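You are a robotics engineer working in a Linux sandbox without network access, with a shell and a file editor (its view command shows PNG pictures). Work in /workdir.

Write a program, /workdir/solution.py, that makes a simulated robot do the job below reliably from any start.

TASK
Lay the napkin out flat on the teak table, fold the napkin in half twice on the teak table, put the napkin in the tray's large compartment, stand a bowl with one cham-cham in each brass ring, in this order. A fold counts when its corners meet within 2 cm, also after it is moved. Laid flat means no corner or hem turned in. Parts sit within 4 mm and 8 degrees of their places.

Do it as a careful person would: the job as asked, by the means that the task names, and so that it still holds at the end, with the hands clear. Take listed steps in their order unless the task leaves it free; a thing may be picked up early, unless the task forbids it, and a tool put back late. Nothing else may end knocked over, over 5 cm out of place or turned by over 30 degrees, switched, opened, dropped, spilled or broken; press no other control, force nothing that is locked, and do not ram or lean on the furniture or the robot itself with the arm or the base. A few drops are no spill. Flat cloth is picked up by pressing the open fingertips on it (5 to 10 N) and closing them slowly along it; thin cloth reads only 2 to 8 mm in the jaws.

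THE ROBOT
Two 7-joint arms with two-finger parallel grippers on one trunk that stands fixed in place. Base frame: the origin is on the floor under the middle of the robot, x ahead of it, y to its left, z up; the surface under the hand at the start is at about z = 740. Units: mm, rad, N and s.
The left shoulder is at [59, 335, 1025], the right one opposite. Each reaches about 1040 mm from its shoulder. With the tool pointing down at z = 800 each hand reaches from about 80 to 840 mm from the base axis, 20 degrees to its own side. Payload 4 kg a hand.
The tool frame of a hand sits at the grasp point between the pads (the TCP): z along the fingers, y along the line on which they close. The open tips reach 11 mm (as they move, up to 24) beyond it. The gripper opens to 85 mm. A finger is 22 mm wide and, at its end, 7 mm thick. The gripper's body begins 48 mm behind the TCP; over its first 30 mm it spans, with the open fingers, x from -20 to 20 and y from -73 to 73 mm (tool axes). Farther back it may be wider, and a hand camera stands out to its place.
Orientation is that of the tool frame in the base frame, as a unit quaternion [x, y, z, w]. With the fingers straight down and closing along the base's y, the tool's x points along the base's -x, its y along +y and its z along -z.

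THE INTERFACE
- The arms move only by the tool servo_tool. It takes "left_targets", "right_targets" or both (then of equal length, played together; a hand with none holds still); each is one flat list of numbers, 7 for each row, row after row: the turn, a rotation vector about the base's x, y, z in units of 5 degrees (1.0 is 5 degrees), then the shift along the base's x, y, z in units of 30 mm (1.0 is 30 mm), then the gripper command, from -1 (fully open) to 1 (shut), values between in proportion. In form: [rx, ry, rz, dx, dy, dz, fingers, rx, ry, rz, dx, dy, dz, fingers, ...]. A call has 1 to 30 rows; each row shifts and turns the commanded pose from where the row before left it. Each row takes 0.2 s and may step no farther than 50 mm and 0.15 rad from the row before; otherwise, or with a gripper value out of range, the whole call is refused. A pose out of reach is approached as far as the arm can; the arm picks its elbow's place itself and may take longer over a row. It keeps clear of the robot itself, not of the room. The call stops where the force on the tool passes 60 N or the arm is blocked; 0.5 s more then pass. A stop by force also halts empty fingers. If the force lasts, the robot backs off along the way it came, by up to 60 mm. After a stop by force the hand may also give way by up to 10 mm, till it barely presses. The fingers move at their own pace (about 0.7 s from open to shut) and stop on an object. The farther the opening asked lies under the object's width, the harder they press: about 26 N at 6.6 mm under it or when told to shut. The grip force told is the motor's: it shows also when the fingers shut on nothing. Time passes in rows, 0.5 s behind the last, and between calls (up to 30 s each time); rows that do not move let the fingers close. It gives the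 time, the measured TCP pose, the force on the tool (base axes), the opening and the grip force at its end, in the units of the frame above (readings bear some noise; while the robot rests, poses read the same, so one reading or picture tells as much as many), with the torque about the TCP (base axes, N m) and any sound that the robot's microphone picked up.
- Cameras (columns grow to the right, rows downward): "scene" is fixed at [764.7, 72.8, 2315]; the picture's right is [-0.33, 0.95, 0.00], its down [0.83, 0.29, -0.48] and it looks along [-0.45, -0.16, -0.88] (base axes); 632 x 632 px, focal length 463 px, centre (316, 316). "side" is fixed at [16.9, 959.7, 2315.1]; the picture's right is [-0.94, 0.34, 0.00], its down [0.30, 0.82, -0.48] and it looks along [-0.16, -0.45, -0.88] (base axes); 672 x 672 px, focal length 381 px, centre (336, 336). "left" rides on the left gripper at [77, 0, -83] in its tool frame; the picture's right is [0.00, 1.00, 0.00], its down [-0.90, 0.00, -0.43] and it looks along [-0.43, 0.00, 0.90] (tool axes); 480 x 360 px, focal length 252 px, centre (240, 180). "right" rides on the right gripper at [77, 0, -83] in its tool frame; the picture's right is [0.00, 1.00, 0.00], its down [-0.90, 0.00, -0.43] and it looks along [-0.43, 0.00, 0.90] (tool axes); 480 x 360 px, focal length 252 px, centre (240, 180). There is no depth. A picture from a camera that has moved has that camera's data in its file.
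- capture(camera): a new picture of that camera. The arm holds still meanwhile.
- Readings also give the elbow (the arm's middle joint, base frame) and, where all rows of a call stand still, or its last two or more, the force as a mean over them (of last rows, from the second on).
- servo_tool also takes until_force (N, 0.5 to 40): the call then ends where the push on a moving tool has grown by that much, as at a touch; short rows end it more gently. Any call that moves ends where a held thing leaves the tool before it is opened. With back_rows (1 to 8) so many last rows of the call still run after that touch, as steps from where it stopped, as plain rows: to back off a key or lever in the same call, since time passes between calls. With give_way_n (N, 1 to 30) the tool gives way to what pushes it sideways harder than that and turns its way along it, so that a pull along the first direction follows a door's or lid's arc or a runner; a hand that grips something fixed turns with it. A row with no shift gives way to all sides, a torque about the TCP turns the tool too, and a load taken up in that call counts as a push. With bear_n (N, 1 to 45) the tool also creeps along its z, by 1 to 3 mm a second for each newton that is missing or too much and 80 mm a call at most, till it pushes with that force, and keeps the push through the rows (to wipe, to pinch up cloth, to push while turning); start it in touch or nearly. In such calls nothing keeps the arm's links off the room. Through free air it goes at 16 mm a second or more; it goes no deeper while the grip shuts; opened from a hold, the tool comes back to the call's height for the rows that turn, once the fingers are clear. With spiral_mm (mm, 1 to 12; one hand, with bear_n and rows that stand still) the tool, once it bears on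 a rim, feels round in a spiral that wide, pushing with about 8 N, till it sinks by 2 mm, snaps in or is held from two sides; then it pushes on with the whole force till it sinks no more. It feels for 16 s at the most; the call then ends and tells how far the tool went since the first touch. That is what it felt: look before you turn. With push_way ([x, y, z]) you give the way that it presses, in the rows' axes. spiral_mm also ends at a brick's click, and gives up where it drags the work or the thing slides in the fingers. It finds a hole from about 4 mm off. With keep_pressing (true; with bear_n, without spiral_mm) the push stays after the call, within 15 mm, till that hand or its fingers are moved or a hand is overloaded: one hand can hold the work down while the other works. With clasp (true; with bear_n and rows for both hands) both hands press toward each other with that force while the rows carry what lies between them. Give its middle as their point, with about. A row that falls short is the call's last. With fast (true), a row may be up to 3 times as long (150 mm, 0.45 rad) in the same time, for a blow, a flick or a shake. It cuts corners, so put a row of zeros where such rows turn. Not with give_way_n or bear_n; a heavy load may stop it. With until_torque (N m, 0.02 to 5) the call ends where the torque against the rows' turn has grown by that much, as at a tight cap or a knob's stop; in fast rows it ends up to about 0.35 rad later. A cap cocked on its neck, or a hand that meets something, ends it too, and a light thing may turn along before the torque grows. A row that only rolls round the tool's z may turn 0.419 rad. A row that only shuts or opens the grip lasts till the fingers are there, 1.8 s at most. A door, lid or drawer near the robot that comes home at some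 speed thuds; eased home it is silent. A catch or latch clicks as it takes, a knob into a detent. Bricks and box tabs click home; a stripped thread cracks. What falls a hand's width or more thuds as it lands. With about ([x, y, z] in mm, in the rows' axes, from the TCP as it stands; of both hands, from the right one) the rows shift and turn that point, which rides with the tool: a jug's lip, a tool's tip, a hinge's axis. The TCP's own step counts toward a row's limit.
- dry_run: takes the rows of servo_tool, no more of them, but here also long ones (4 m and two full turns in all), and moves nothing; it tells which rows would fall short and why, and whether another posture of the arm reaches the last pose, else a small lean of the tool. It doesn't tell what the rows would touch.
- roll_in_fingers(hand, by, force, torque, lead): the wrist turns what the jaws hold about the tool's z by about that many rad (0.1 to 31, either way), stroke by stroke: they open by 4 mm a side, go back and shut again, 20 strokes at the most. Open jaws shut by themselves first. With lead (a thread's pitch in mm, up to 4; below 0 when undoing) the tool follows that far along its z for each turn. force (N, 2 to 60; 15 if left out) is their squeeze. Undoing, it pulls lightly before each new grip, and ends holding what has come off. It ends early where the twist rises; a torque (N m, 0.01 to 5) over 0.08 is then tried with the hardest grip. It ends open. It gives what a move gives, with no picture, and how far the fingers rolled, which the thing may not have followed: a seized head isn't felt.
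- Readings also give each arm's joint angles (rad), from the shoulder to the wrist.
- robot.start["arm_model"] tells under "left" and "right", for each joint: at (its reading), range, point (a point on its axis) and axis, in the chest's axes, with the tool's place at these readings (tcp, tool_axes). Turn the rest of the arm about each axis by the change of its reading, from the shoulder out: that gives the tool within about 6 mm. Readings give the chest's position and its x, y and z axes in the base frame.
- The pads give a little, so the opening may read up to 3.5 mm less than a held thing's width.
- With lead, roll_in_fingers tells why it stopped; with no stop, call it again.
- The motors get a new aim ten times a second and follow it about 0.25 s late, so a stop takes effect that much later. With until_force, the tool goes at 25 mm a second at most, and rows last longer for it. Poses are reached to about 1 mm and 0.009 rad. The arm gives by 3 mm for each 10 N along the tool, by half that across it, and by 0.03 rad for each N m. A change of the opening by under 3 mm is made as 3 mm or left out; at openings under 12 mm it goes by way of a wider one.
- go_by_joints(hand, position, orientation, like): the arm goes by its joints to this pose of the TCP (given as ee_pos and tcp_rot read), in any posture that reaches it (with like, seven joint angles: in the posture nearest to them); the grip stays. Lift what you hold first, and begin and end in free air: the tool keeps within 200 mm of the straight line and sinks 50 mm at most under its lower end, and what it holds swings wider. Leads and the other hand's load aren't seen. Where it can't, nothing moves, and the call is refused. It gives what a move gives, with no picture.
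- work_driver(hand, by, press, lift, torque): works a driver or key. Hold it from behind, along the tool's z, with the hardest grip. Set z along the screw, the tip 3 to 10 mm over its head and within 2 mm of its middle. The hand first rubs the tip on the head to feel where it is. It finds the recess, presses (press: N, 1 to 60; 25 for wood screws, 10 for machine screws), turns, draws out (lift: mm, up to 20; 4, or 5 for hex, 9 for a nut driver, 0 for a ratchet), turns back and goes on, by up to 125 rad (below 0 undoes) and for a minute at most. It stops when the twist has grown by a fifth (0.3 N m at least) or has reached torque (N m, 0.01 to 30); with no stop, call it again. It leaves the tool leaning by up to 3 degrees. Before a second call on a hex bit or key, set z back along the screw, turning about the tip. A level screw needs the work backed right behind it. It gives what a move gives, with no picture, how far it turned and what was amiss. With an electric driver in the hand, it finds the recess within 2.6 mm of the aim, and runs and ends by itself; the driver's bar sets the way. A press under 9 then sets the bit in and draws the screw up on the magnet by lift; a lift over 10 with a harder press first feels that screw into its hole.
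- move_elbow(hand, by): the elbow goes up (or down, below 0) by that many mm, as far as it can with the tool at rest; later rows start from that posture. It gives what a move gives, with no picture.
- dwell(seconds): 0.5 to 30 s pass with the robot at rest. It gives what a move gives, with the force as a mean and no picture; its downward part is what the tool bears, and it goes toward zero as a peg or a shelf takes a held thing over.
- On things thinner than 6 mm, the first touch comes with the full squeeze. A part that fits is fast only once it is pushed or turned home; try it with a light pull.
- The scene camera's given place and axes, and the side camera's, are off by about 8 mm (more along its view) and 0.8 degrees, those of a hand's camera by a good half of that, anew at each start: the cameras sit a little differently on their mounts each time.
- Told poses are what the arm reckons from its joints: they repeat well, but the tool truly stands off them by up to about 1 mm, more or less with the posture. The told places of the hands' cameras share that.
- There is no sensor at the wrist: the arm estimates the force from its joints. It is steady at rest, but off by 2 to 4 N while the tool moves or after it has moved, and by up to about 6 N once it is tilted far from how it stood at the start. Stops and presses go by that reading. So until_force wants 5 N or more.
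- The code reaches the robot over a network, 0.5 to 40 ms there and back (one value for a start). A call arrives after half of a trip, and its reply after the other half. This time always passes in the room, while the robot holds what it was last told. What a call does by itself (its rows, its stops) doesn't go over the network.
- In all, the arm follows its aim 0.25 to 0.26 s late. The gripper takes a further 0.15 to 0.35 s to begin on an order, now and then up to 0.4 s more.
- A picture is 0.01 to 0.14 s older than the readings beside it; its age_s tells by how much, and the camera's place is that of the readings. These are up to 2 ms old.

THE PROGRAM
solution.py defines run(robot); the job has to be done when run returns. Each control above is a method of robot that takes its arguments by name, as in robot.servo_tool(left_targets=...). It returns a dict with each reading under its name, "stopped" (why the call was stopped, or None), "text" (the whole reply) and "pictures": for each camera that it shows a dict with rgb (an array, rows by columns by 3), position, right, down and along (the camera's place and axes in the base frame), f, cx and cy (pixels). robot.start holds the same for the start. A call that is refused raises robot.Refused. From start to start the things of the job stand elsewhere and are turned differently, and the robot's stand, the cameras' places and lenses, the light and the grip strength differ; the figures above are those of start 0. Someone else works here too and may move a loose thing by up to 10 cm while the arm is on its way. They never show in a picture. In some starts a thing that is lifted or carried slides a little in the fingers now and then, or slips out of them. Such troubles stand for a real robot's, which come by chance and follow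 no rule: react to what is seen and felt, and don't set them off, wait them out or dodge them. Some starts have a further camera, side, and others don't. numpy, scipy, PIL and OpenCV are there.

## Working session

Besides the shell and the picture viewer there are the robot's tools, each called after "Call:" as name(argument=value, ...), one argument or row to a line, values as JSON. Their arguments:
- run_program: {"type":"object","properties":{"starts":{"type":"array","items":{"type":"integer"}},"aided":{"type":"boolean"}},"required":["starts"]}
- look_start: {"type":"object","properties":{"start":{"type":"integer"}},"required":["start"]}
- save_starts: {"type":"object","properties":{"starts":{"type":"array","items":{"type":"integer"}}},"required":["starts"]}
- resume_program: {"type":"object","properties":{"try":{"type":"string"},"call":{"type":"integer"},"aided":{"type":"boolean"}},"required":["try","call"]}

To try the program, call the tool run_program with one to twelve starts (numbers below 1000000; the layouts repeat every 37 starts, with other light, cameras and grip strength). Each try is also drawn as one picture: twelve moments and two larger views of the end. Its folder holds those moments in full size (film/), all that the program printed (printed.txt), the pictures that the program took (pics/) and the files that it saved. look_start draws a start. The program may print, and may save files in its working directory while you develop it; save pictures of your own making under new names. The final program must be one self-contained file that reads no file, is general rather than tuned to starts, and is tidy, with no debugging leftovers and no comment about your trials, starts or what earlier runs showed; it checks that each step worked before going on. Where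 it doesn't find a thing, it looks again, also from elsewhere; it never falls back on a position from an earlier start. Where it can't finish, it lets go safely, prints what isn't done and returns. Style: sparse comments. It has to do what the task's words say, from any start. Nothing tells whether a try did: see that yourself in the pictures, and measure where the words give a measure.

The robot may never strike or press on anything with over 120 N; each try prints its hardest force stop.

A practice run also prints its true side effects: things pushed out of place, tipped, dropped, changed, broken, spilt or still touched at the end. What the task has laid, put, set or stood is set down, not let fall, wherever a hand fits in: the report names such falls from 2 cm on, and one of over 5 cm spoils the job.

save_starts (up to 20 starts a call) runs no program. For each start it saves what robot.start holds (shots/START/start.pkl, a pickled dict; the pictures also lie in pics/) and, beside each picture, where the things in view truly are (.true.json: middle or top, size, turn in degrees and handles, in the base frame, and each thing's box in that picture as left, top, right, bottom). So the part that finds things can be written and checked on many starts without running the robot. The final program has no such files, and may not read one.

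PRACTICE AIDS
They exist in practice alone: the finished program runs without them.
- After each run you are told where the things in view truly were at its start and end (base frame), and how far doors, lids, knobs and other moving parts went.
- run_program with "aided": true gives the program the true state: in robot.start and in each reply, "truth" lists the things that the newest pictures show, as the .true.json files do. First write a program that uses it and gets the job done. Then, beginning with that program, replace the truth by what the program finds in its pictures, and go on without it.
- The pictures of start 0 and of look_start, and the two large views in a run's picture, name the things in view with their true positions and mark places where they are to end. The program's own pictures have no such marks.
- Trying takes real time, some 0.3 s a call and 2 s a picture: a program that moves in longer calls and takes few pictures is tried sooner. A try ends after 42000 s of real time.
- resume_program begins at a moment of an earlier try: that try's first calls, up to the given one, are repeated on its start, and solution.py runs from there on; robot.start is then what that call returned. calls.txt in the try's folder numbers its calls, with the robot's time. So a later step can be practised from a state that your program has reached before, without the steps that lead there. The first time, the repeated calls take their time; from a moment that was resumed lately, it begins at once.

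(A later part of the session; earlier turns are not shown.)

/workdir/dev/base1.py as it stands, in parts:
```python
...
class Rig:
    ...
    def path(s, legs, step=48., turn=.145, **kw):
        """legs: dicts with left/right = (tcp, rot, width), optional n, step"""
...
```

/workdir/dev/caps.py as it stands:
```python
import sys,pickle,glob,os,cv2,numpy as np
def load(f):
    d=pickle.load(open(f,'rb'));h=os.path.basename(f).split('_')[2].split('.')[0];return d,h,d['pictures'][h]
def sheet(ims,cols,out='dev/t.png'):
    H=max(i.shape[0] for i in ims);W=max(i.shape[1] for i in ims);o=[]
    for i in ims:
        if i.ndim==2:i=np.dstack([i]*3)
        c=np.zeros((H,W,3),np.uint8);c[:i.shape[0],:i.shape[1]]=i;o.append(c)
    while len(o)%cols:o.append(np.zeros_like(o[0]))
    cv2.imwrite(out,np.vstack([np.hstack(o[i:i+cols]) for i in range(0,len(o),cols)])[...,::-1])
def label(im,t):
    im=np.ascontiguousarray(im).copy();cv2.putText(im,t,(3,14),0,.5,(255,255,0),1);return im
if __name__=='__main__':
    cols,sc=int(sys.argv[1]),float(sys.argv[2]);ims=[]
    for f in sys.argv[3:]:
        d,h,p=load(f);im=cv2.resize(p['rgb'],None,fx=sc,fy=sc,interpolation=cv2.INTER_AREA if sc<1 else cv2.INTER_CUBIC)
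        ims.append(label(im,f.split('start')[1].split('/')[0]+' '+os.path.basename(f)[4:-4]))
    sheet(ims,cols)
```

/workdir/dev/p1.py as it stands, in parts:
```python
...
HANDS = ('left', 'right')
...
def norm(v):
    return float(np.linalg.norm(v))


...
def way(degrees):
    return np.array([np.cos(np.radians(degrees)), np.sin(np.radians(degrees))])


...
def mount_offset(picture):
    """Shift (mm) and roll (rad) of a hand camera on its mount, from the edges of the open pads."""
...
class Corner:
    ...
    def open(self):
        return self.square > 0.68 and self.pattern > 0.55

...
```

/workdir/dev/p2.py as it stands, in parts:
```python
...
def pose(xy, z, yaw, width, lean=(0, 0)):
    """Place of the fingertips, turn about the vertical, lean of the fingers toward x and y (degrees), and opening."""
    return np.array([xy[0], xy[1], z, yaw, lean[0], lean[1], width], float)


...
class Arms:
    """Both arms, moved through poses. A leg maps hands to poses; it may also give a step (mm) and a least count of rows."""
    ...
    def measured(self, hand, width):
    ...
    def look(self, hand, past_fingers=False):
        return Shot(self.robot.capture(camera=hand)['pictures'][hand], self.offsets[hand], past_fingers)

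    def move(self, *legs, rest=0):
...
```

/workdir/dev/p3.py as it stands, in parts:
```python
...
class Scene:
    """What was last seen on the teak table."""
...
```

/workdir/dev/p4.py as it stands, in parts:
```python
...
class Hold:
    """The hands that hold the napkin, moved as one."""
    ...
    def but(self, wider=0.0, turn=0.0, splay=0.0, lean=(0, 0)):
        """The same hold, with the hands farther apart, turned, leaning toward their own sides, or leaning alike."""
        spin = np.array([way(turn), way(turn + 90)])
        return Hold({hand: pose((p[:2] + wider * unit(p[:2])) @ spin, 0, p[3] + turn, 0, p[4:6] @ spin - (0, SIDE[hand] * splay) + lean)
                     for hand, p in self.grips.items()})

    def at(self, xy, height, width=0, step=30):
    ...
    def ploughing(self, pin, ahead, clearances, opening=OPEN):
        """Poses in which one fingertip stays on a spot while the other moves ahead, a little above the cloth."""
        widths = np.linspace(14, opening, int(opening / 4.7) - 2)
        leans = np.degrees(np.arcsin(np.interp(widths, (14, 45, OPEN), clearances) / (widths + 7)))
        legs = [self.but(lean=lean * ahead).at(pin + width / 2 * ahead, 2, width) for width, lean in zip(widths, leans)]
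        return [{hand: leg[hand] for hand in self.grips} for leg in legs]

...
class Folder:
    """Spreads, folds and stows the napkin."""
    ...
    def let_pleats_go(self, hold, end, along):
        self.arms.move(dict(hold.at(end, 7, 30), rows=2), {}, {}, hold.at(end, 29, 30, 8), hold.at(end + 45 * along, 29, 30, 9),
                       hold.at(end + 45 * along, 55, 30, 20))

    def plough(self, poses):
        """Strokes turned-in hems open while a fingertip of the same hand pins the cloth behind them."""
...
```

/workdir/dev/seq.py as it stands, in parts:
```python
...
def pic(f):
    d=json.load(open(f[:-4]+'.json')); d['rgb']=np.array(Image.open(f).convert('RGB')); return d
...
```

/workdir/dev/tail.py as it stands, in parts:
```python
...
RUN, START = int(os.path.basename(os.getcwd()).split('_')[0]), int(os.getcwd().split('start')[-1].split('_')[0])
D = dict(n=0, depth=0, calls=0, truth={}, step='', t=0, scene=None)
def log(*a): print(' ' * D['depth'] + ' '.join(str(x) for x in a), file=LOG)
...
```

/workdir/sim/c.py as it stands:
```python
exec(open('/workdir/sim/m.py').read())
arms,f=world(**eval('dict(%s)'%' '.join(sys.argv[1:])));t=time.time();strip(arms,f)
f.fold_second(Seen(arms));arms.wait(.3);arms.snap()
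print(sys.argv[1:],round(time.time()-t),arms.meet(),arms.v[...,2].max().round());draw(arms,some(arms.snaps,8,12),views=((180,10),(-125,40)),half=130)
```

View /workdir/dev/t.png

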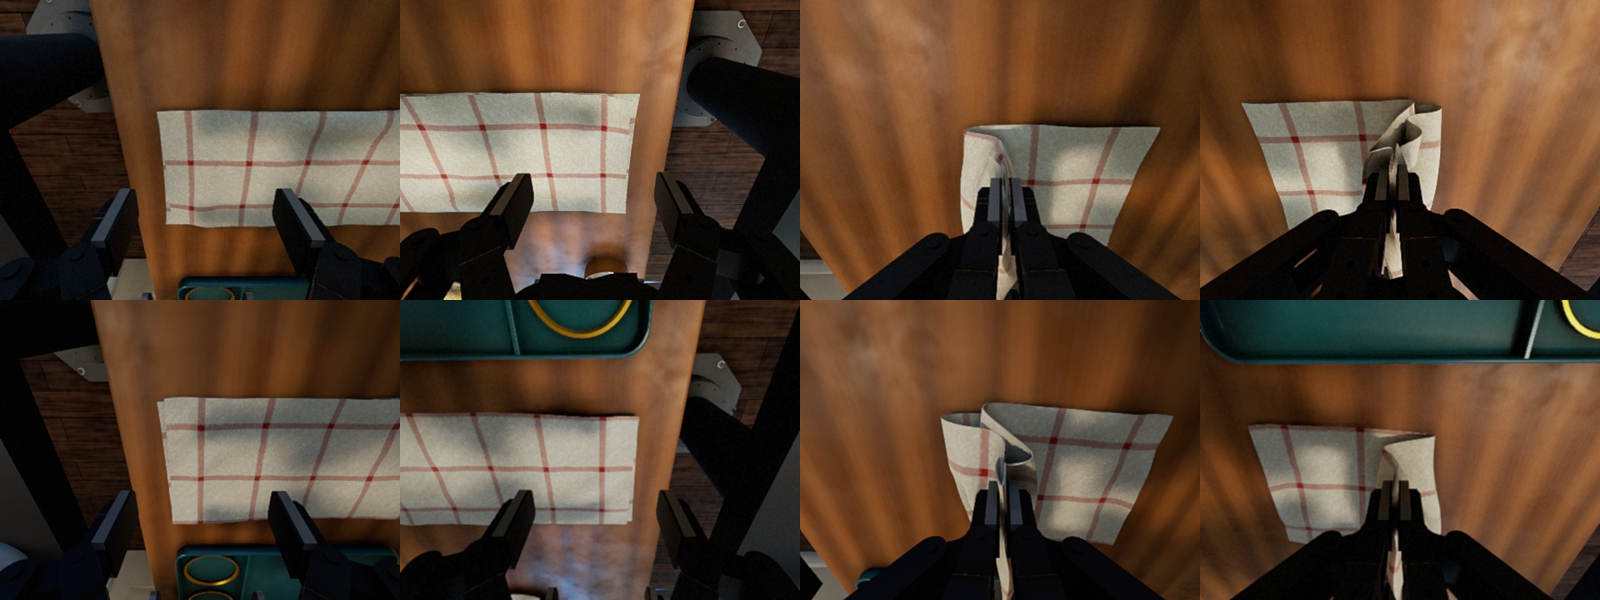

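```bash
cd /workdir; cat dev/mk.sh; cat dev/x41.py; echo ------; cat dev/tail.py | head -120; echo -----; cat dev/x54.py
```

```text
#!/bin/bash
cd /workdir; cat dev/p1.py dev/p2.py dev/p3.py dev/p4.py dev/tail.py "$@" > solution.py; python3 -m py_compile solution.py && wc -l solution.py
def true_corners(robot):
    rep = robot.r.capture(camera='left'); D['calls'] += 1
    t = [t for t in rep.get('truth', []) if t['name'] == 'napkin']
    return np.array(t[0]['own_corners'], float) if t else np.full((4, 3), 0.0)
def rel(K, axes):
    K = K[D['order']]; uv = ((K[:, :2] - K[2, :2]) @ axes.T).round().astype(int)
    return 'max %d  A %s B %s D %s z %s' % (max(meet(K)), uv[0], uv[1], uv[3], (K[:, 2] - 740).round().astype(int))
def say(s, what):
    K = true_corners(D['robot']); log('STAGE', what, rel(K, s.axes), 'C', K[D['order'][2]][:2].round().astype(int), 'w', [D['arms'].width(h) for h in HANDS])
traced(Folder, 'align', 'inset', 'open_ear', 'make_room')
LIMIT, SERVE, ONCE, PEEK = 750, False, False, False
def wrap(robot):
    D['robot'] = robot
    last = lambda: np.array(D['truth']['napkin'][0]['own_corners'], float)
    _p, _l, _g, _pl = Folder.pinch, Folder.landing, Folder.let_pleats_go, Folder.plough
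    def pinch(s, grips, *a, **k):
        _p(s, grips, *a, **k)
        if D['step'] == 'stow': say(s, 'stow held')
        if D['step'] in ('stow', 'fold_second') and PEEK: [s.arms.look(h) for h in grips]
    def landing(s, hold, end, along, sides):
        r = _l(s, hold, end, along, sides); say(s, 'aim %s %.1f' % ((r[1] - end).round(), heading(r[2]) - heading(along))); return r
    def go(s, *a):
        say(s, 'placed'); _g(s, *a); say(s, 'freed')
        if PEEK: [s.arms.look(h) for h in HANDS]
    def plough(s, *a):
        
        if PEEK and D['step'] == 'open_ear': [s.arms.look(h) for h in a[0][0]]
        _pl(s, *a)
        if D['step'] == 'fold_second': say(s, 'ploughed')
        if PEEK: [s.arms.look(h) for h in a[0][0]]
    Folder.pinch, Folder.landing, Folder.let_pleats_go, Folder.plough = pinch, landing, go, plough
    _a = Folder.attempt
    def attempt(s, step, cloth):
        name = step.__name__
        if D['t'] > LIMIT and name == 'open_up': raise Trouble('enough')
        if name == 'fold_first': K0, Q0, sh = last(), cloth.quadrangle(), cloth.shear()
        cloth = _a(s, step, cloth)
        if name == 'fold_first':
            D['order'] = [int(np.argmin(np.linalg.norm(K0[:, :2] - Q0[i], axis=1))) for i in ((0, 3, 2, 1) if s.axes[0, 1] > 0 else (3, 0, 1, 2))]
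            log('ORDER', D['order'], 'shear', round(sh))
        rect = np.sort(cv2.minAreaRect(cloth.outline.astype('f'))[1]).round().astype(int)
        if name == 'fold_first':
            K = last()[D['order']]; f = lambda d: np.append(s.axes @ d[:2], d[2]).round().astype(int)
            log('RESULT strip', 'u', int(s.axes[0, 1]), 'B-A', f(K[1] - K[0]), 'C-D', f(K[2] - K[3]), 'len', round(norm(K[1] - K[2])), round(norm(K[0] - K[3])), 'rect', rect, 'skew', round(cloth.skew()), 'C', K[2])
        if name in ('fold_second', 'align', 'smooth', 'stow', 'make_room', 'centre', 'draw_top'):
            axes = cloth.square(s.axes)[1]
            log('RESULT', name[-6:], rel(last(), axes), 'short', cloth.shortfall(s.axes).round().astype(int), 'rect', rect, 'v', round(heading(axes[1])), 'Av', round(-np.min([p[1] for p in cloth.about_top(s.axes) if abs(p[0] + 30) < 15], initial=0)), *(['off', (np.array(D['truth']['napkin'][0]['centre'][:2]) - s.compartment).round().astype(int)] if name in ('stow', 'centre', 'make_room') else []))
        return cloth
    Folder.attempt = attempt
    _fs = Folder.fold_and_stow
    def fs(s):
        if D['t'] > LIMIT or D.get('once'): raise Trouble('enough')
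        D['once'] = ONCE
        _fs(s)
    Folder.fold_and_stow = fs
    if not SERVE: Server.serve = lambda s: None
def trial(robot):
    wrap(robot); _run(robot)
------


# ======== practice only
import os, pickle, time, traceback, functools
np.set_printoptions(precision=1, suppress=True, linewidth=200)
LOG = open('log.txt', 'w', buffering=1)
RUN, START = int(os.path.basename(os.getcwd()).split('_')[0]), int(os.getcwd().split('start')[-1].split('_')[0])
D = dict(n=0, depth=0, calls=0, truth={}, step='', t=0, scene=None)
def log(*a): print(' ' * D['depth'] + ' '.join(str(x) for x in a), file=LOG)
def meet(q):
    q = np.array(q); return [round(norm(q[i] - q[j])) for i, j in ((0, 1), (1, 2), (2, 3), (3, 0), (0, 2), (1, 3))]
class Proxy:
    def __init__(s, r): s.r = r; s.start = r.start; s.Refused = r.Refused
    def __getattr__(s, name):
        def call(**kw):
            D['calls'] += 1; rep = getattr(s.r, name)(**kw); D['t'] = rep.get('time', D['t'])
            if name == 'capture':
                h = kw['camera']; f = f"cap_{D['n']:03d}_{h}_{D['step']}.pkl"; D['n'] += 1
                pickle.dump(dict(D['arms'].reading, **rep, offsets=D['arms'].offsets), open(f, 'wb'))
                for t in rep.get('truth', []): D['truth'][t['name']] = [u for u in rep['truth'] if u['name'] == t['name']]
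                log(f"#{D['calls']}", f)
            else:
                hs = [h for h in HANDS if h + '_targets' in kw or kw.get('hand') == h]
                odd = [l[:200] for l in rep['text'].split('\n') if 'out of reach' in l or 'sound' in l or 'heard' in l]
                log(f"#{D['calls']}", name[:5], rep['time'], *(f"{h[0]} {np.array(rep[h + '_ee_pos'])} F{np.array(rep[h + '_ft_force'])} w{rep[h + '_grip_width']}/{rep[h + '_grip_force']}" for h in hs), rep['stopped'] or '', odd or '')
            return rep
        return call
def traced(cls, *names):
    for name in names:
        def wrap(f, name=name):
            @functools.wraps(f)
            def g(s, *a, **k):
                if name in ('spread', 'toss', 'fold_first', 'fold_second', 'stow', 'smooth', 'serve', 'open_ear') and D['scene']:
                    save = dict(axes=getattr(s, 'axes', None), order=D.get('order'), offsets=D['arms'].offsets, pose=D['arms'].pose, **{x: getattr(D['scene'], x) for x in ('table', 'tray', 'plate', 'bowls', 'napkin')})
                    pickle.dump(save, open(f"state_{D['calls']}_{name}.pkl", 'wb'))
                log('>', name, *[x for x in a if isinstance(x, (str, int, float, dict, np.ndarray)) and 'Corner' not in str(x)]); D['depth'] += 1; old = D['step']; D['step'] = name
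                try: r = f(s, *a, **k)
                except Trouble as e: log('TROUBLE', e); D['last'] = name + '!'; raise
                finally: D['depth'] -= 1; D['step'] = old
                T = D['truth']
                if name == 'look_at_napkin':
                    log('= cloth', r.centre, 'area %.3f' % (r.area / NAPKIN ** 2), r.whole, 'flat', r.lies_flat(), 'rect', np.sort(cv2.minAreaRect(r.outline.astype('f'))[1]), 'quad', r.quadrangle().round().astype(int).tolist(), [(k.place.round().astype(int).tolist(), round(float(k.square), 2), round(float(k.pattern), 2)) for k in r.corners])
                    if 'napkin' in T: t = T['napkin'][0]; log('= TRUE', np.array(t['own_corners']).astype(int).tolist(), t['lies_open'], t['top_z'], 'meet', meet(t['own_corners']))
                    D['looks'] = D.get('looks', 0) + 1
                    pickle.dump(dict(rgb=r.plan.rgb.astype('u1'), origin=r.plan.origin, outline=r.outline, corners=[(k.place, k.square, k.pattern) for k in r.corners], truth=T.get('napkin'), after=D.get('last', '') + D.get('tag', '')), open(f"cloth_{D['looks']:02d}.pkl", 'wb'))
                elif name == 'survey':
                    log('= table', s.table.ravel(), 'tray', s.tray.ravel(), 'plate', s.plate, 'bowls', *s.bowls, 'napkin', s.napkin)
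                    log('= TRUE', {n: [t['centre'][:2] for t in T.get(n, [])] for n in ('teal tray', 'sweets plate', 'steel katori bowl')})
                elif name == 'find_bowl': log('= bowl', s.scene.bowls[a[1]], r, 'rings', *s.rings, 'TRUE', [t['centre'] for t in T.get('steel katori bowl', [])])
                elif r is not None and name != 'lay_flat': log('=', r)
                if name in ('spread', 'pull_apart', 'toss', 'fold_first', 'fold_second', 'stow', 'smooth', 'open_ear', 'align'): D['last'] = name + (' '.join(map(str, a[1:])) if name == 'spread' else '')
                return r
            return g
        setattr(cls, name, wrap(getattr(cls, name)))
traced(Scene, 'survey', 'look_at_napkin')
traced(Server, 'find_bowl', 'find_loose_sweet', 'fill', 'move_bowl', 'find_places', 'stand', 'serve', 'push_plate', 'put_back')
traced(Folder, 'centred', 'pinch', 'pull_apart', 'spread', 'toss', 'let_go', 'fold_first', 'fold_second', 'stow', 'smooth')
_arms, _scene = Arms.__init__, Scene.__init__
def _a(s, robot): D['arms'] = s; _arms(s, robot)
def _s(s, arms): D['scene'] = s; _scene(s, arms)
Arms.__init__, Scene.__init__ = _a, _s
_run = run
def run(robot):
    t = time.time()
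    try: globals().get('trial', _run)(Proxy(robot))
    except Exception as e: log(traceback.format_exc()); print('EXC', repr(e))
    log('real', round(time.time() - t))
-----
GATHER = (62.0, 68.0)[START % 2]
```

```bash
cd /workdir; cat dev/x42.py | head -40; cat dev/emb.py; cat dev/c.py | head -30; grep -n capture runs/125_start1155/calls.txt | sed -n 8,22p | tr '\n' ';'; grep -n capture runs/125_start1149/calls.txt | sed -n 10,34p | tr '\n' ';'; nproc
```

```text
def trial(robot):
    scene, folder = resumed(robot)
    wrap(robot)
    cloth = scene.look_at_napkin()
    cloth = folder.attempt(folder.fold_second, cloth)
    cloth = folder.finish(cloth)
    cloth = folder.tidy(folder.attempt(folder.stow, cloth))
# usage: emb.py state.pkl... -> dev/states.py  (states as literals, keyed by (start, call))
import sys,pickle,base64,re
out={}
for f in sys.argv[1:]:
    s=int(f.split('start')[1].split('/')[0]);out[s]=base64.b64encode(open(f,'rb').read()).decode()
open('/workdir/dev/states.py','w').write('STATES = '+repr(out)+'''
def resumed(robot):
    import base64
    d = pickle.loads(base64.b64decode(STATES[START]))
    arms = Arms.__new__(Arms); arms.robot, arms.reading, arms.offsets, arms.pose = robot, dict(robot.start), d['offsets'], d['pose']; D['arms'] = arms; arms.drift, arms.wall = {}, d['table'][1, 0] + 5
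    scene = Scene(arms)
    for k in ('table', 'tray', 'plate', 'bowls', 'napkin'): setattr(scene, k, d[k])
    folder = Folder(scene, Server(scene)); D['order'] = d.get('order') or ORDERS.get(START)
    folder.axes = np.array([(0., 1), (1, 0)]) if d.get('axes') is None else d['axes']
    return scene, folder
def side_pose(hand, at, direction, distance=300, lean=60):
    d = way(direction); p = pose((0, 0), 0, nearest([direction + 180 + k * 360 for k in (-1, 0, 1)], 180 * SIDE[hand]), OPEN, lean * d)
    tcp, turn = tool_frame(p)
    p[:3] = at - turn.apply(CAMERA_AT + distance * np.array([-0.174, 0, 0.985])) - tcp
    return p
''')
orders={}
for f in sys.argv[1:]:
    m=re.search(r'ORDER (\[.*?\])',open(f.rsplit('/',1)[0]+'/log.txt').read())
    if m: orders[int(f.split('start')[1].split('/')[0])]=eval(m[1])
open('/workdir/dev/states.py','a').write('ORDERS = %r\n'%orders)
import sys,pickle,cv2,numpy as np
sys.path.insert(0,'/workdir/dev')
from caps import sheet,label
# c.py cols size half files...
cols,size,h=map(int,sys.argv[1:4]);ims=[]
for f in sys.argv[4:]:
    d=pickle.load(open(f,'rb'))
    im=d['rgb'].astype('f');im=np.ascontiguousarray((255*np.clip(im/np.percentile(im,99),0,1)**.9).astype('u1'))
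    lo,hi=d['outline'].min(0),d['outline'].max(0);c=(lo+hi)/2-d['origin'];k=size/(2*h)
    im=cv2.warpAffine(im,np.array([[k,0,size/2-k*c[1]],[0,k,size/2-k*c[0]]]),(size,size),flags=cv2.INTER_CUBIC)
    px=lambda p:tuple(int(round(v)) for v in ((np.array(p[:2])-d['origin']-c)*k+size/2)[::-1])
    if d['truth']:
        for i,p in enumerate(d['truth'][0]['own_corners']): cv2.circle(im,px(p),3,[(255,0,0),(0,200,0),(0,0,255),(255,0,255)][i],-1)
    ims.append(label(im,f.split('start')[1][:3]+' '+f[-6:-4]+' '+d['after'][:14]))
sheet(ims,cols)
32:32 65.4 s capture;51:51 104.1 s capture;52:52 104.1 s capture;54:54 107.9 s capture;55:55 108.0 s capture;67:67 139.3 s capture;68:68 139.4 s capture;70:70 145.5 s capture;71:71 145.7 s capture;81:81 161.1 s capture;82:82 161.2 s capture;102:102 202.6 s capture;103:103 202.7 s capture;105:105 205.8 s capture;106:106 205.8 s capture;42:42 78.7 s capture;60:60 118.3 s capture;61:61 118.3 s capture;83:83 160.0 s capture;84:84 160.0 s capture;86:86 163.7 s capture;87:87 163.8 s capture;99:99 200.4 s capture;100:100 200.4 s capture;102:102 206.3 s capture;103:103 206.4 s capture;113:113 221.9 s capture;114:114 222.0 s capture;134:134 261.6 s capture;135:135 261.6 s capture;137:137 264.7 s capture;138:138 264.7 s capture;140:140 267.2 s capture;141:141 267.3 s capture;149:149 287.5 s capture;150:150 287.5 s capture;156:156 302.6 s capture;157:157 302.6 s capture;163:163 319.3 s capture;164:164 319.4 s capture;2
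```

```bash
cd /workdir; cat > dev/offs.py <<'E'
import sys; sys.argv, runs = sys.argv[:1], sys.argv[1:]
exec(open('/workdir/dev/seq.py').read().split("if __name__")[0])
out={}
for r in runs:
    out[int(r.split('start')[1])]={h:(lambda o:(o[0].tolist(),float(o[1])))(mount_offset(pic(f'/workdir/runs/{r}/pics/000_{h}.png'))) for h in HANDS}
open('/workdir/dev/offs_data.py','w').write('OFFS = %r\n'%out)
E
python3 dev/offs.py 125_start1147 125_start1155 125_start1149 125_start1148
cat > dev/x55.py <<'E'
def bare(robot):
    arms = Arms.__new__(Arms); arms.robot, arms.reading = robot, dict(robot.start); D['arms'] = arms
    arms.offsets = {h: (np.array(o[0]), o[1]) for h, o in OFFS[START].items()}
    arms.pose = {h: arms.measured(h, 0) for h in HANDS}; arms.drift, arms.wall = {}, 2000
    scene = Scene(arms); return arms, scene, Folder(scene, None)
def trial(robot):
    arms, scene, f = bare(robot); D['robot'] = robot
    def peek(what):
        [arms.look(h) for h in HANDS]; log('PEEK', what, np.array(D['truth']['napkin'][0]['own_corners']).astype(int).tolist())
    hold = Hold(arms.pose); end = hold.centre; along = way(arms.pose['left'][3] - 270)
    f.axes = np.array([(0., {1147: -1, 1155: 1}[START]), (1, 0)])
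    log(arms.pose, along); peek('placed')
    arms.move(dict(hold.at(end, 7, 30), rows=2), {}, {}); peek('opened')
    arms.move(hold.at(end, 29, 30, 8)); peek('raised')
    arms.move(hold.at(end + 45 * along, 29, 30, 9), hold.at(end + 45 * along, 55, 30, 20)); peek('toppled')
    for pin, clearances in ((-54, (1.5, 2, 4)), (-36, (1.5, 2.5, 8)), (-12, (2, 5, 8))):
        f.plough(hold.but(wider=8).ploughing(end + pin * along + 2 * f.axes[0], along, clearances)); peek('ploughed')
E
dev/mk.sh dev/offs_data.py dev/x55.py
```

```text
1724 solution.py
```

Call:
resume_program(
  try="125_start1147",
  call=65,
  aided=true,
)

```text
start 1147: the program ran to its end; ended at 158 s after 32 calls; force stops 0; side effects: none; picture: runs/126_start1147/film.png
truly, at the start (base frame, mm): napkin middle [503.0, -54.0, 763.0], its own corners [[580.0, -128.0, 741.0], [569.0, -22.0, 741.0], [517.0, 51.0, 741.0], [397.0, -135.0, 741.0]], 28% lying open; teak table top [633.0, -42.0, 740.0], turned 90.0 degrees; tray's large compartment top [584.0, -350.0, 744.0], turned 90.0 degrees; steel katori bowl middle [538.0, 360.0, 754.0], turned -87.0 degrees; coconut cham-cham middle [681.0, 274.0, 755.0], turned 168.0 degrees; steel katori bowl middle [400.0, 164.0, 754.0], turned -166.0 degrees; coconut cham-cham middle [670.0, 220.0, 755.0], turned 168.0 degrees; teal tray middle [533.0, -350.0, 749.0], turned -90.0 degrees; sweets plate middle [675.0, 247.0, 748.0], turned 78.0 degrees
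truly, at the end (base frame, mm): napkin middle [633.0, -54.0, 743.0], its own corners [[710.0, -114.0, 741.0], [696.0, -113.0, 740.0], [702.0, -129.0, 745.0], [715.0, -130.0, 741.0]], 28% lying open; teak table top [633.0, -42.0, 740.0], turned 90.0 degrees; tray's large compartment top [584.0, -350.0, 744.0], turned 90.0 degrees; steel katori bowl middle [538.0, 360.0, 754.0], turned -87.0 degrees; coconut cham-cham middle [681.0, 274.0, 755.0], turned 168.0 degrees; steel katori bowl middle [400.0, 164.0, 754.0], turned -166.0 degrees; coconut cham-cham middle [670.0, 220.0, 755.0], turned 168.0 degrees; sweets plate middle [675.0, 247.0, 748.0], turned 78.0 degrees; teal tray middle [533.0, -350.0, 749.0], turned -90.0 degrees
```

```bash
cd /workdir; d=$(ls -d runs/126*); echo $d; cut -c1-190 $d/log.txt | grep -v cap_; python3 - <<'E'
from PIL import Image
import glob,pickle
fs=sorted(glob.glob('runs/126*/cap_*.pkl'))
s=Image.new('RGB',(4*400,4*250))
for k,f in enumerate(fs):
    d=pickle.load(open(f,'rb')); h=f.split('_')[-2]
    s.paste(Image.fromarray(d['pictures'][h]['rgb']).crop((40,30,440,280)),(400*(k%4),250*(k//4)))
s.save('dev/t.png')
E
```

```text
runs/126_start1147
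{'left': array([609.7,   4.3, 751. , 268.3,  -0.2,  -5.3,   0. ]), 'right': array([ 603. , -103.2,  749.4, -271.7,    0.2,    5. ,    0. ])} [ 1. -0.]
PEEK placed [[689, -131, 742], [681, -123, 741], [602, -129, 750], [601, -126, 753]]
#3 servo 125.1 l [608.7   6.9 771.5] F[0.4 1.4 1.6] w30.0/0.0 r [ 602.9 -105.2  772.3] F[-1.6  0.7  0.7] w30.0/0.1  
PEEK opened [[689, -131, 742], [681, -123, 741], [587, -129, 747], [589, -127, 750]]
#6 servo 126.4 l [608.8   6.4 793.9] F[ 0.3  2.  -0.7] w30.0/0.1 r [ 602.5 -105.3  794.2] F[-0.9 -0.1 -1.7] w30.0/0.1  
PEEK raised [[689, -131, 742], [681, -123, 741], [588, -130, 747], [590, -128, 749]]
#9 servo 128.6 l [654.3   5.3 819.2] F[-0.2  1.9 -1.6] w30.0/0.1 r [ 647.9 -106.7  820.6] F[-0.7  0.5 -1.2] w30.0/0.1  
PEEK toppled [[689, -131, 742], [681, -123, 741], [592, -130, 746], [594, -127, 748]]
#12 servo 130.6 l [561.7  14.7 818.2] F[0.2 1.6 0. ] w14.0/0.0 r [ 554.2 -113.7  819.8] F[-0.9 -0.6  1.1] w14.0/0.1  
#13 servo 131.9 l [561.7  14.5 793.5] F[-1.1  0.4 -0.2] w14.0/0.0 r [ 553.3 -113.4  794.7] F[-1.  -0.6  0. ] w14.0/0.0  
#14 servo 133.4 l [561.9  14.2 767.7] F[-1.1  3.2  3.7] w14.0/0.2 r [ 554.4 -114.5  767.5] F[-0.5  0.7  2.9] w14.0/0.1  
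#15 servo 137.6 l [598.2  11.4 755.2] F[-0.7  1.5  3.7] w85.2/0.1 r [ 590.5 -114.4  754.6] F[-2.4 -0.8  2.3] w85.2/0.1  
#16 servo 138.5 l [598.   11.9 793.7] F[ 0.8  1.1 -1.3] w85.2/0.0 r [ 590.8 -114.   794. ] F[-1.  -1.6 -1.9] w85.2/0.1  
PEEK ploughed [[706, -114, 741], [692, -113, 741], [631, -134, 758], [638, -129, 765]]
#19 servo 139.9 l [578.8  13.5 819.4] F[-0.2  1.8  0.2] w14.0/0.0 r [ 572.2 -115.1  819.5] F[-0.5  0.5 -0.8] w13.7/0.0  
#20 servo 141.0 l [579.4  13.7 794.6] F[-0.7  2.   1.4] w14.0/0.1 r [ 572.1 -114.6  795.1] F[-1.2  0.1  0.6] w13.7/0.0  
#21 servo 142.7 l [579.2  13.5 767.3] F[1.7 1.7 0.6] w14.0/0.0 r [ 571.7 -114.7  767.3] F[-1.3  0.4  4.2] w13.7/0.1  
#22 servo 146.9 l [615.5  10.9 756.8] F[-2.9  1.7  3.2] w85.2/1.3 r [ 607.7 -114.8  756.8] F[-1.4 -0.2  1.1] w85.2/0.6  
#23 servo 147.8 l [615.7  10.6 795.7] F[-0.2  1.4 -0.9] w84.8/0.1 r [ 607.3 -114.5  796.7] F[ 0.  -1.4 -2.7] w85.2/0.1  
PEEK ploughed [[708, -116, 741], [694, -114, 741], [646, -132, 747], [661, -126, 768]]
#26 servo 149.3 l [603.1  12.5 820.2] F[-1.4  0.9 -1. ] w13.7/0.2 r [ 595.  -115.1  819.9] F[-2.  -1.9 -0.9] w14.4/0.0  
#27 servo 151.2 l [603.   12.5 795.4] F[-0.4  1.6  0.4] w13.7/0.1 r [ 594.9 -115.7  795.7] F[-0.6 -1.  -0.5] w14.4/0.1  
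#28 servo 152.8 l [602.   12.4 767.7] F[1.8 2.2 2.2] w13.7/0.0 r [ 595.3 -114.7  768.4] F[-0.3 -0.7  1.8] w14.4/0.1  
#29 servo 156.9 l [638.9  10.1 757.1] F[-1.   1.3  4.3] w85.2/0.2 r [ 631.9 -114.4  757.3] F[-2.1  0.   3.2] w85.2/0.0  
#30 servo 157.8 l [638.9  10.4 796.5] F[-0.6  1.9  0.1] w85.2/0.1 r [ 631.5 -114.8  795.5] F[-0.8 -1.  -1.2] w85.2/0.0  
PEEK ploughed [[710, -114, 741], [696, -113, 740], [702, -129, 745], [715, -130, 741]]
real 104
```

View /workdir/dev/t.png

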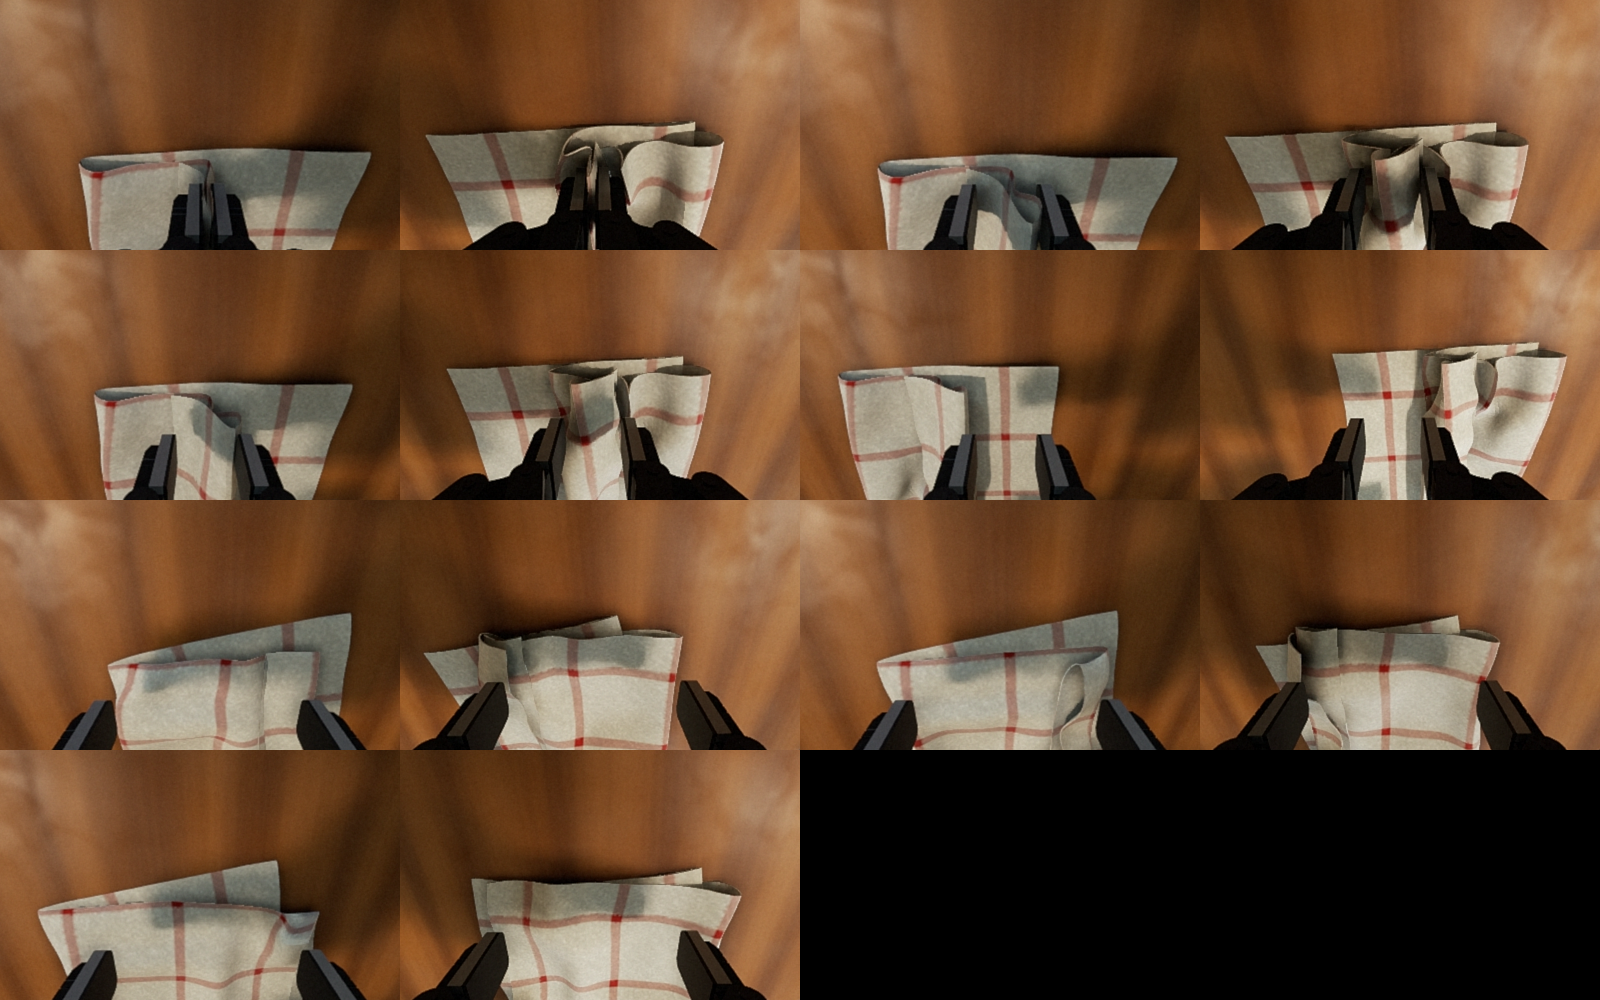

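```bash
cd /workdir; python3 - <<'E'
import glob,re
import numpy as np
for d in sorted(glob.glob('runs/11[45]_*')+glob.glob('runs/12[34]_*')):
    L=open(d+'/log.txt').read().split('\n')
    try: i=next(k for k,l in enumerate(L) if 'STAGE placed' in l)
    except StopIteration: continue
    out=[];C0=None
    for l in L[i:]:
        if 'RESULT second' in l: out.append('=>'+re.search(r'max (\d+)',l)[1]); break
        if 'STAGE' in l:
            v=[list(map(int,x.split())) for x in re.findall(r'\[([-\d ]+)\]',l)[:5]]
            C=np.array(v[4]); C0=C if C0 is None else C0
            out.append('A%d,%d B%d C%d'%(v[0][0],v[0][1],v[1][1],np.linalg.norm(C-C0))); C0=C
    w=re.search(r'w \[(.*?)\]',L[i])[1]
    strip=[l for l in L if 'RESULT strip' in l][0]
    print(d[5:8],d.split('start')[1],re.search(r'u -?1 B-A \[.*?\]',strip)[0].replace('  ',' '),w,'|',' | '.join(out[1:]))
E
```

```text
114 963 u 1 B-A [1 2 0] 2.8, 3.1 | A-6,-76 B-76 C0 | A-3,-32 B-22 C10 | A-3,-29 B-21 C2 | A-3,10 B34 C1 | =>41
114 964 u 1 B-A [3 9 1] 3.3, 3.3 | A-6,-73 B-72 C1 | A-5,-65 B-51 C2 | A-6,-9 B-4 C1 | A-4,-6 B-2 C2 | =>28
114 968 u 1 B-A [-7 13 15] 2.9, 3.1 | A7,-66 B-59 C2 | A2,-44 B-2 C1 | A0,-4 B0 C1 | A3,-3 B1 C2 | =>12
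114 969 u -1 B-A [ 5 11 0] 3.5, 3.2 | A-8,-90 B-82 C0 | A-12,-54 B3 C1 | A-3,-13 B2 C2 | A1,-5 B2 C2 | =>11
114 972 u -1 B-A [1 7 1] 2.7, 3.1 | A-3,-89 B-74 C1 | A-26,9 B11 C10 | A-8,14 B15 C2 | A-5,15 B16 C0 | =>24
114 975 u -1 B-A [22 14 0] 2.8, 2.8 | A-35,-102 B-83 C0 | A-31,-79 B-51 C3 | A-43,-88 B12 C1 | A-26,8 B13 C0 | =>29
114 977 u -1 B-A [7 9 1] 2.9, 3.5 | A-7,-96 B-92 C0 | A-3,-15 B0 C1 | A-2,-13 B-1 C1 | A-2,-13 B-1 C0 | =>14
114 982 u -1 B-A [-1 1 1] 4.1, 3.5 | A-2,-83 B-91 C4 | A-5,-44 B-37 C10 | A-6,-35 B24 C1 | A-6,15 B25 C3 | =>31
114 983 u -1 B-A [-2 4 1] 2.8, 3.9 | A-5,-68 B-48 C0 | A-16,-26 B0 C5 | A-6,18 B20 C14 | A-7,17 B20 C0 | =>36
114 984 u 1 B-A [13 20 0] 3.5, 3.3 | A11,-79 B-82 C0 | A12,-20 B-16 C3 | A12,-21 B-16 C1 | A14,-21 B-14 C1 | =>42
114 985 u -1 B-A [-1 5 3] 9.2, 3.2 | A2,-72 B-58 C4 | A10,-9 B7 C3 | A11,-10 B8 C2 | A10,-10 B9 C3 | =>28
114 992 u -1 B-A [-3 8 1] 4.4, 3.2 | A-1,-73 B-67 C0 | A-4,-51 B4 C1 | A-5,-49 B3 C1 | A-3,-5 B4 C1 | =>18
115 1001 u 1 B-A [4 9 1] 2.7, 3.0 | A0,-108 B-82 C1 | A5,-79 B-57 C4 | A10,-22 B-45 C1 | A10,-13 B-45 C1 | =>48
115 1002 u -1 B-A [-1 5 4] 3.9, 3.9 | A-5,-63 B-62 C3 | A-2,-56 B-49 C1 | A-1,-12 B4 C3 | A-2,-5 B7 C1 | =>12
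115 1005 u -1 B-A [-2 5 9] 2.6, 2.3 | A1,-74 B-82 C0 | A6,-67 B-52 C2 | A6,-71 B-46 C1 | A5,-35 B-5 C1 | =>41
115 1009 u -1 B-A [7 5 1] 3.1, 2.8 | A-20,-99 B-89 C0 | A-16,-77 B-59 C1 | A-24,-83 B-4 C2 | A-8,-11 B-4 C1 | =>14
115 1010 u 1 B-A [5 8 2] 3.9, 2.7 | A3,-75 B-73 C0 | A1,-12 B-8 C1 | A2,-12 B-7 C3 | A6,-13 B-6 C1 | =>19
115 1012 u -1 B-A [23 14 0] 5.0, 2.0 | A-98,-169 B-96 C0 | A-95,-126 B-66 C7 | A-100,-117 B2 C2 | A-103,-111 B1 C2 | =>151
115 1019 u -1 B-A [0 1 1] 2.8, 2.8 | A-4,-80 B-65 C0 | A-1,-18 B-1 C5 | A0,-17 B-1 C2 | A0,-14 B-1 C2 | =>21
115 1020 u -1 B-A [ 2 -10  1] 3.2, 9.2 | A0,-95 B-99 C0 | A-4,-30 B9 C3 | A-2,-31 B9 C6 | A-2,-35 B9 C1 | =>46
115 1022 u -1 B-A [4 6 0] 3.3, 2.6 | A3,-95 B-81 C0 | A9,-64 B-61 C7 | A5,-14 B-1 C2 | A5,-11 B-1 C3 | =>12
115 1023 u 1 B-A [2 1 2] 3.6, 10.4 | A-6,-99 B-83 C0 | A-2,-3 B2 C2 | A-2,-3 B2 C1 | A-1,-3 B2 C1 | =>10
115 1031 u -1 B-A [-2 6 1] 4.4, 3.6 | A-6,-101 B-85 C0 | A-9,-66 B-1 C2 | A-1,-10 B-1 C2 | A-1,-9 B-1 C1 | =>10
115 999 u -1 B-A [-5 7 14] 4.7, 9.6 | A0,-103 B-98 C0 | A3,-42 B-3 C2 | A7,-37 B-3 C2 | A8,-37 B-3 C0 | =>38
123 1036 u 1 B-A [2 6 4] 3.5, 3.2 | A-6,-94 B-86 C1 | A-1,-19 B-3 C4 | A0,-18 B-3 C2 | A1,-15 B-2 C2 | =>19
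123 1039 u -1 B-A [3 8 0] 2.9, 2.9 | A1,-98 B-78 C1 | A-5,-87 B-58 C1 | A-2,-12 B-4 C1 | A-2,-12 B-4 C1 | =>13
123 1041 u -1 B-A [-2 4 10] 3.1, 9.1 | A-5,-110 B-110 C1 | A0,-19 B-13 C3 | A-2,-15 B-14 C1 | A-1,-12 B-10 C2 | =>16
123 1044 u 1 B-A [1 7 1] 3.2, 2.9 | A-7,-80 B-82 C2 | A-7,-71 B-64 C0 | A-7,-14 B-10 C1 | A-6,-13 B-9 C3 | =>18
123 1047 u -1 B-A [3 5 1] 3.2, 3.2 | A-8,-103 B-78 C1 | A-1,-31 B-27 C2 | A6,-32 B-26 C1 | A7,-31 B-21 C1 | =>32
123 1049 u -1 B-A [ 8 11 0] 2.7, 3.3 | A-6,-98 B-88 C1 | A-11,-75 B-4 C2 | A-1,-13 B-3 C1 | A-1,-14 B-4 C2 | =>14Traceback (most recent call last):
  File "<stdin>", line 16, in <module>
TypeError: 'NoneType' object is not subscriptable
```

```bash
cd /workdir; cat > dev/x56.py <<'E'
def bare(robot):
    arms = Arms.__new__(Arms); arms.robot, arms.reading = robot, dict(robot.start); D['arms'] = arms
    arms.offsets = {h: (np.array(o[0]), o[1]) for h, o in OFFS[START].items()}
    arms.pose = {h: arms.measured(h, 0) for h in HANDS}; arms.drift, arms.wall = {}, 2000
    scene = Scene(arms); return arms, scene, Folder(scene, None)
def trial(robot):
    arms, scene, f = bare(robot); D['robot'] = robot
    def peek(what):
        [arms.look(h) for h in HANDS]; log('PEEK', what, np.array(D['truth']['napkin'][0]['own_corners']).astype(int).tolist())
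    hold = Hold(arms.pose); end = hold.centre; along = way(arms.pose['left'][3] - 270)
    f.axes = np.array([(0., {1147: -1, 1155: 1}[START]), (1, 0)])
    f.let_pleats_go(hold, end, along); peek('freed')
    _p = Folder.press
    Folder.press = lambda s, g, force: _p(s, g, 15)
    for pin, clearances in ((-54, (1.5, 2.5, 5)), (-36, (1.5, 3, 9)), (-12, (2, 5.5, 9))):
        f.plough(hold.but(wider=8).ploughing(end + pin * along + 2 * f.axes[0], along, clearances)); peek('ploughed')
E
cat > dev/pk.py <<'E'
from PIL import Image
import glob,pickle,sys,os
fs=[f for r in sys.argv[1:] for f in sorted(glob.glob(f'/workdir/runs/{r}_*/cap_*.pkl'))]
s=Image.new('RGB',(8*200,(len(fs)+7)//8*150))
for k,f in enumerate(fs):
    d=pickle.load(open(f,'rb')); h=os.path.basename(f).split('_')[2]
    s.paste(Image.fromarray(d['pictures'][h]['rgb']).crop((100,80,380,290)).resize((200,150)),(200*(k%8),150*(k//8)))
s.save('/workdir/dev/t.png')
E
dev/mk.sh dev/offs_data.py dev/x56.py
```

```text
1723 solution.py
```

Call:
resume_program(
  try="125_start1147",
  call=65,
  aided=true,
)

```text
start 1147: the program ran to its end; ended at 155 s after 24 calls; force stops 0; side effects: none; picture: runs/127_start1147/film.png
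truly, at the start (base frame, mm): napkin middle [503.0, -54.0, 763.0], its own corners [[580.0, -128.0, 741.0], [569.0, -22.0, 741.0], [517.0, 51.0, 741.0], [397.0, -135.0, 741.0]], 28% lying open; teak table top [633.0, -42.0, 740.0], turned 90.0 degrees; tray's large compartment top [584.0, -350.0, 744.0], turned 90.0 degrees; steel katori bowl middle [538.0, 360.0, 754.0], turned -87.0 degrees; coconut cham-cham middle [681.0, 274.0, 755.0], turned 168.0 degrees; steel katori bowl middle [400.0, 164.0, 754.0], turned -166.0 degrees; coconut cham-cham middle [670.0, 220.0, 755.0], turned 168.0 degrees; teal tray middle [533.0, -350.0, 749.0], turned -90.0 degrees; sweets plate middle [675.0, 247.0, 748.0], turned 78.0 degrees
truly, at the end (base frame, mm): napkin middle [625.0, -55.0, 743.0], its own corners [[700.0, -122.0, 742.0], [690.0, -116.0, 741.0], [694.0, -130.0, 742.0], [694.0, -134.0, 741.0]], 26% lying open; teak table top [633.0, -42.0, 740.0], turned 90.0 degrees; tray's large compartment top [584.0, -350.0, 744.0], turned 90.0 degrees; steel katori bowl middle [538.0, 360.0, 754.0], turned -87.0 degrees; coconut cham-cham middle [681.0, 274.0, 755.0], turned 168.0 degrees; steel katori bowl middle [400.0, 164.0, 754.0], turned -166.0 degrees; coconut cham-cham middle [670.0, 220.0, 755.0], turned 168.0 degrees; sweets plate middle [675.0, 247.0, 748.0], turned 78.0 degrees; teal tray middle [533.0, -350.0, 749.0], turned -90.0 degrees
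```

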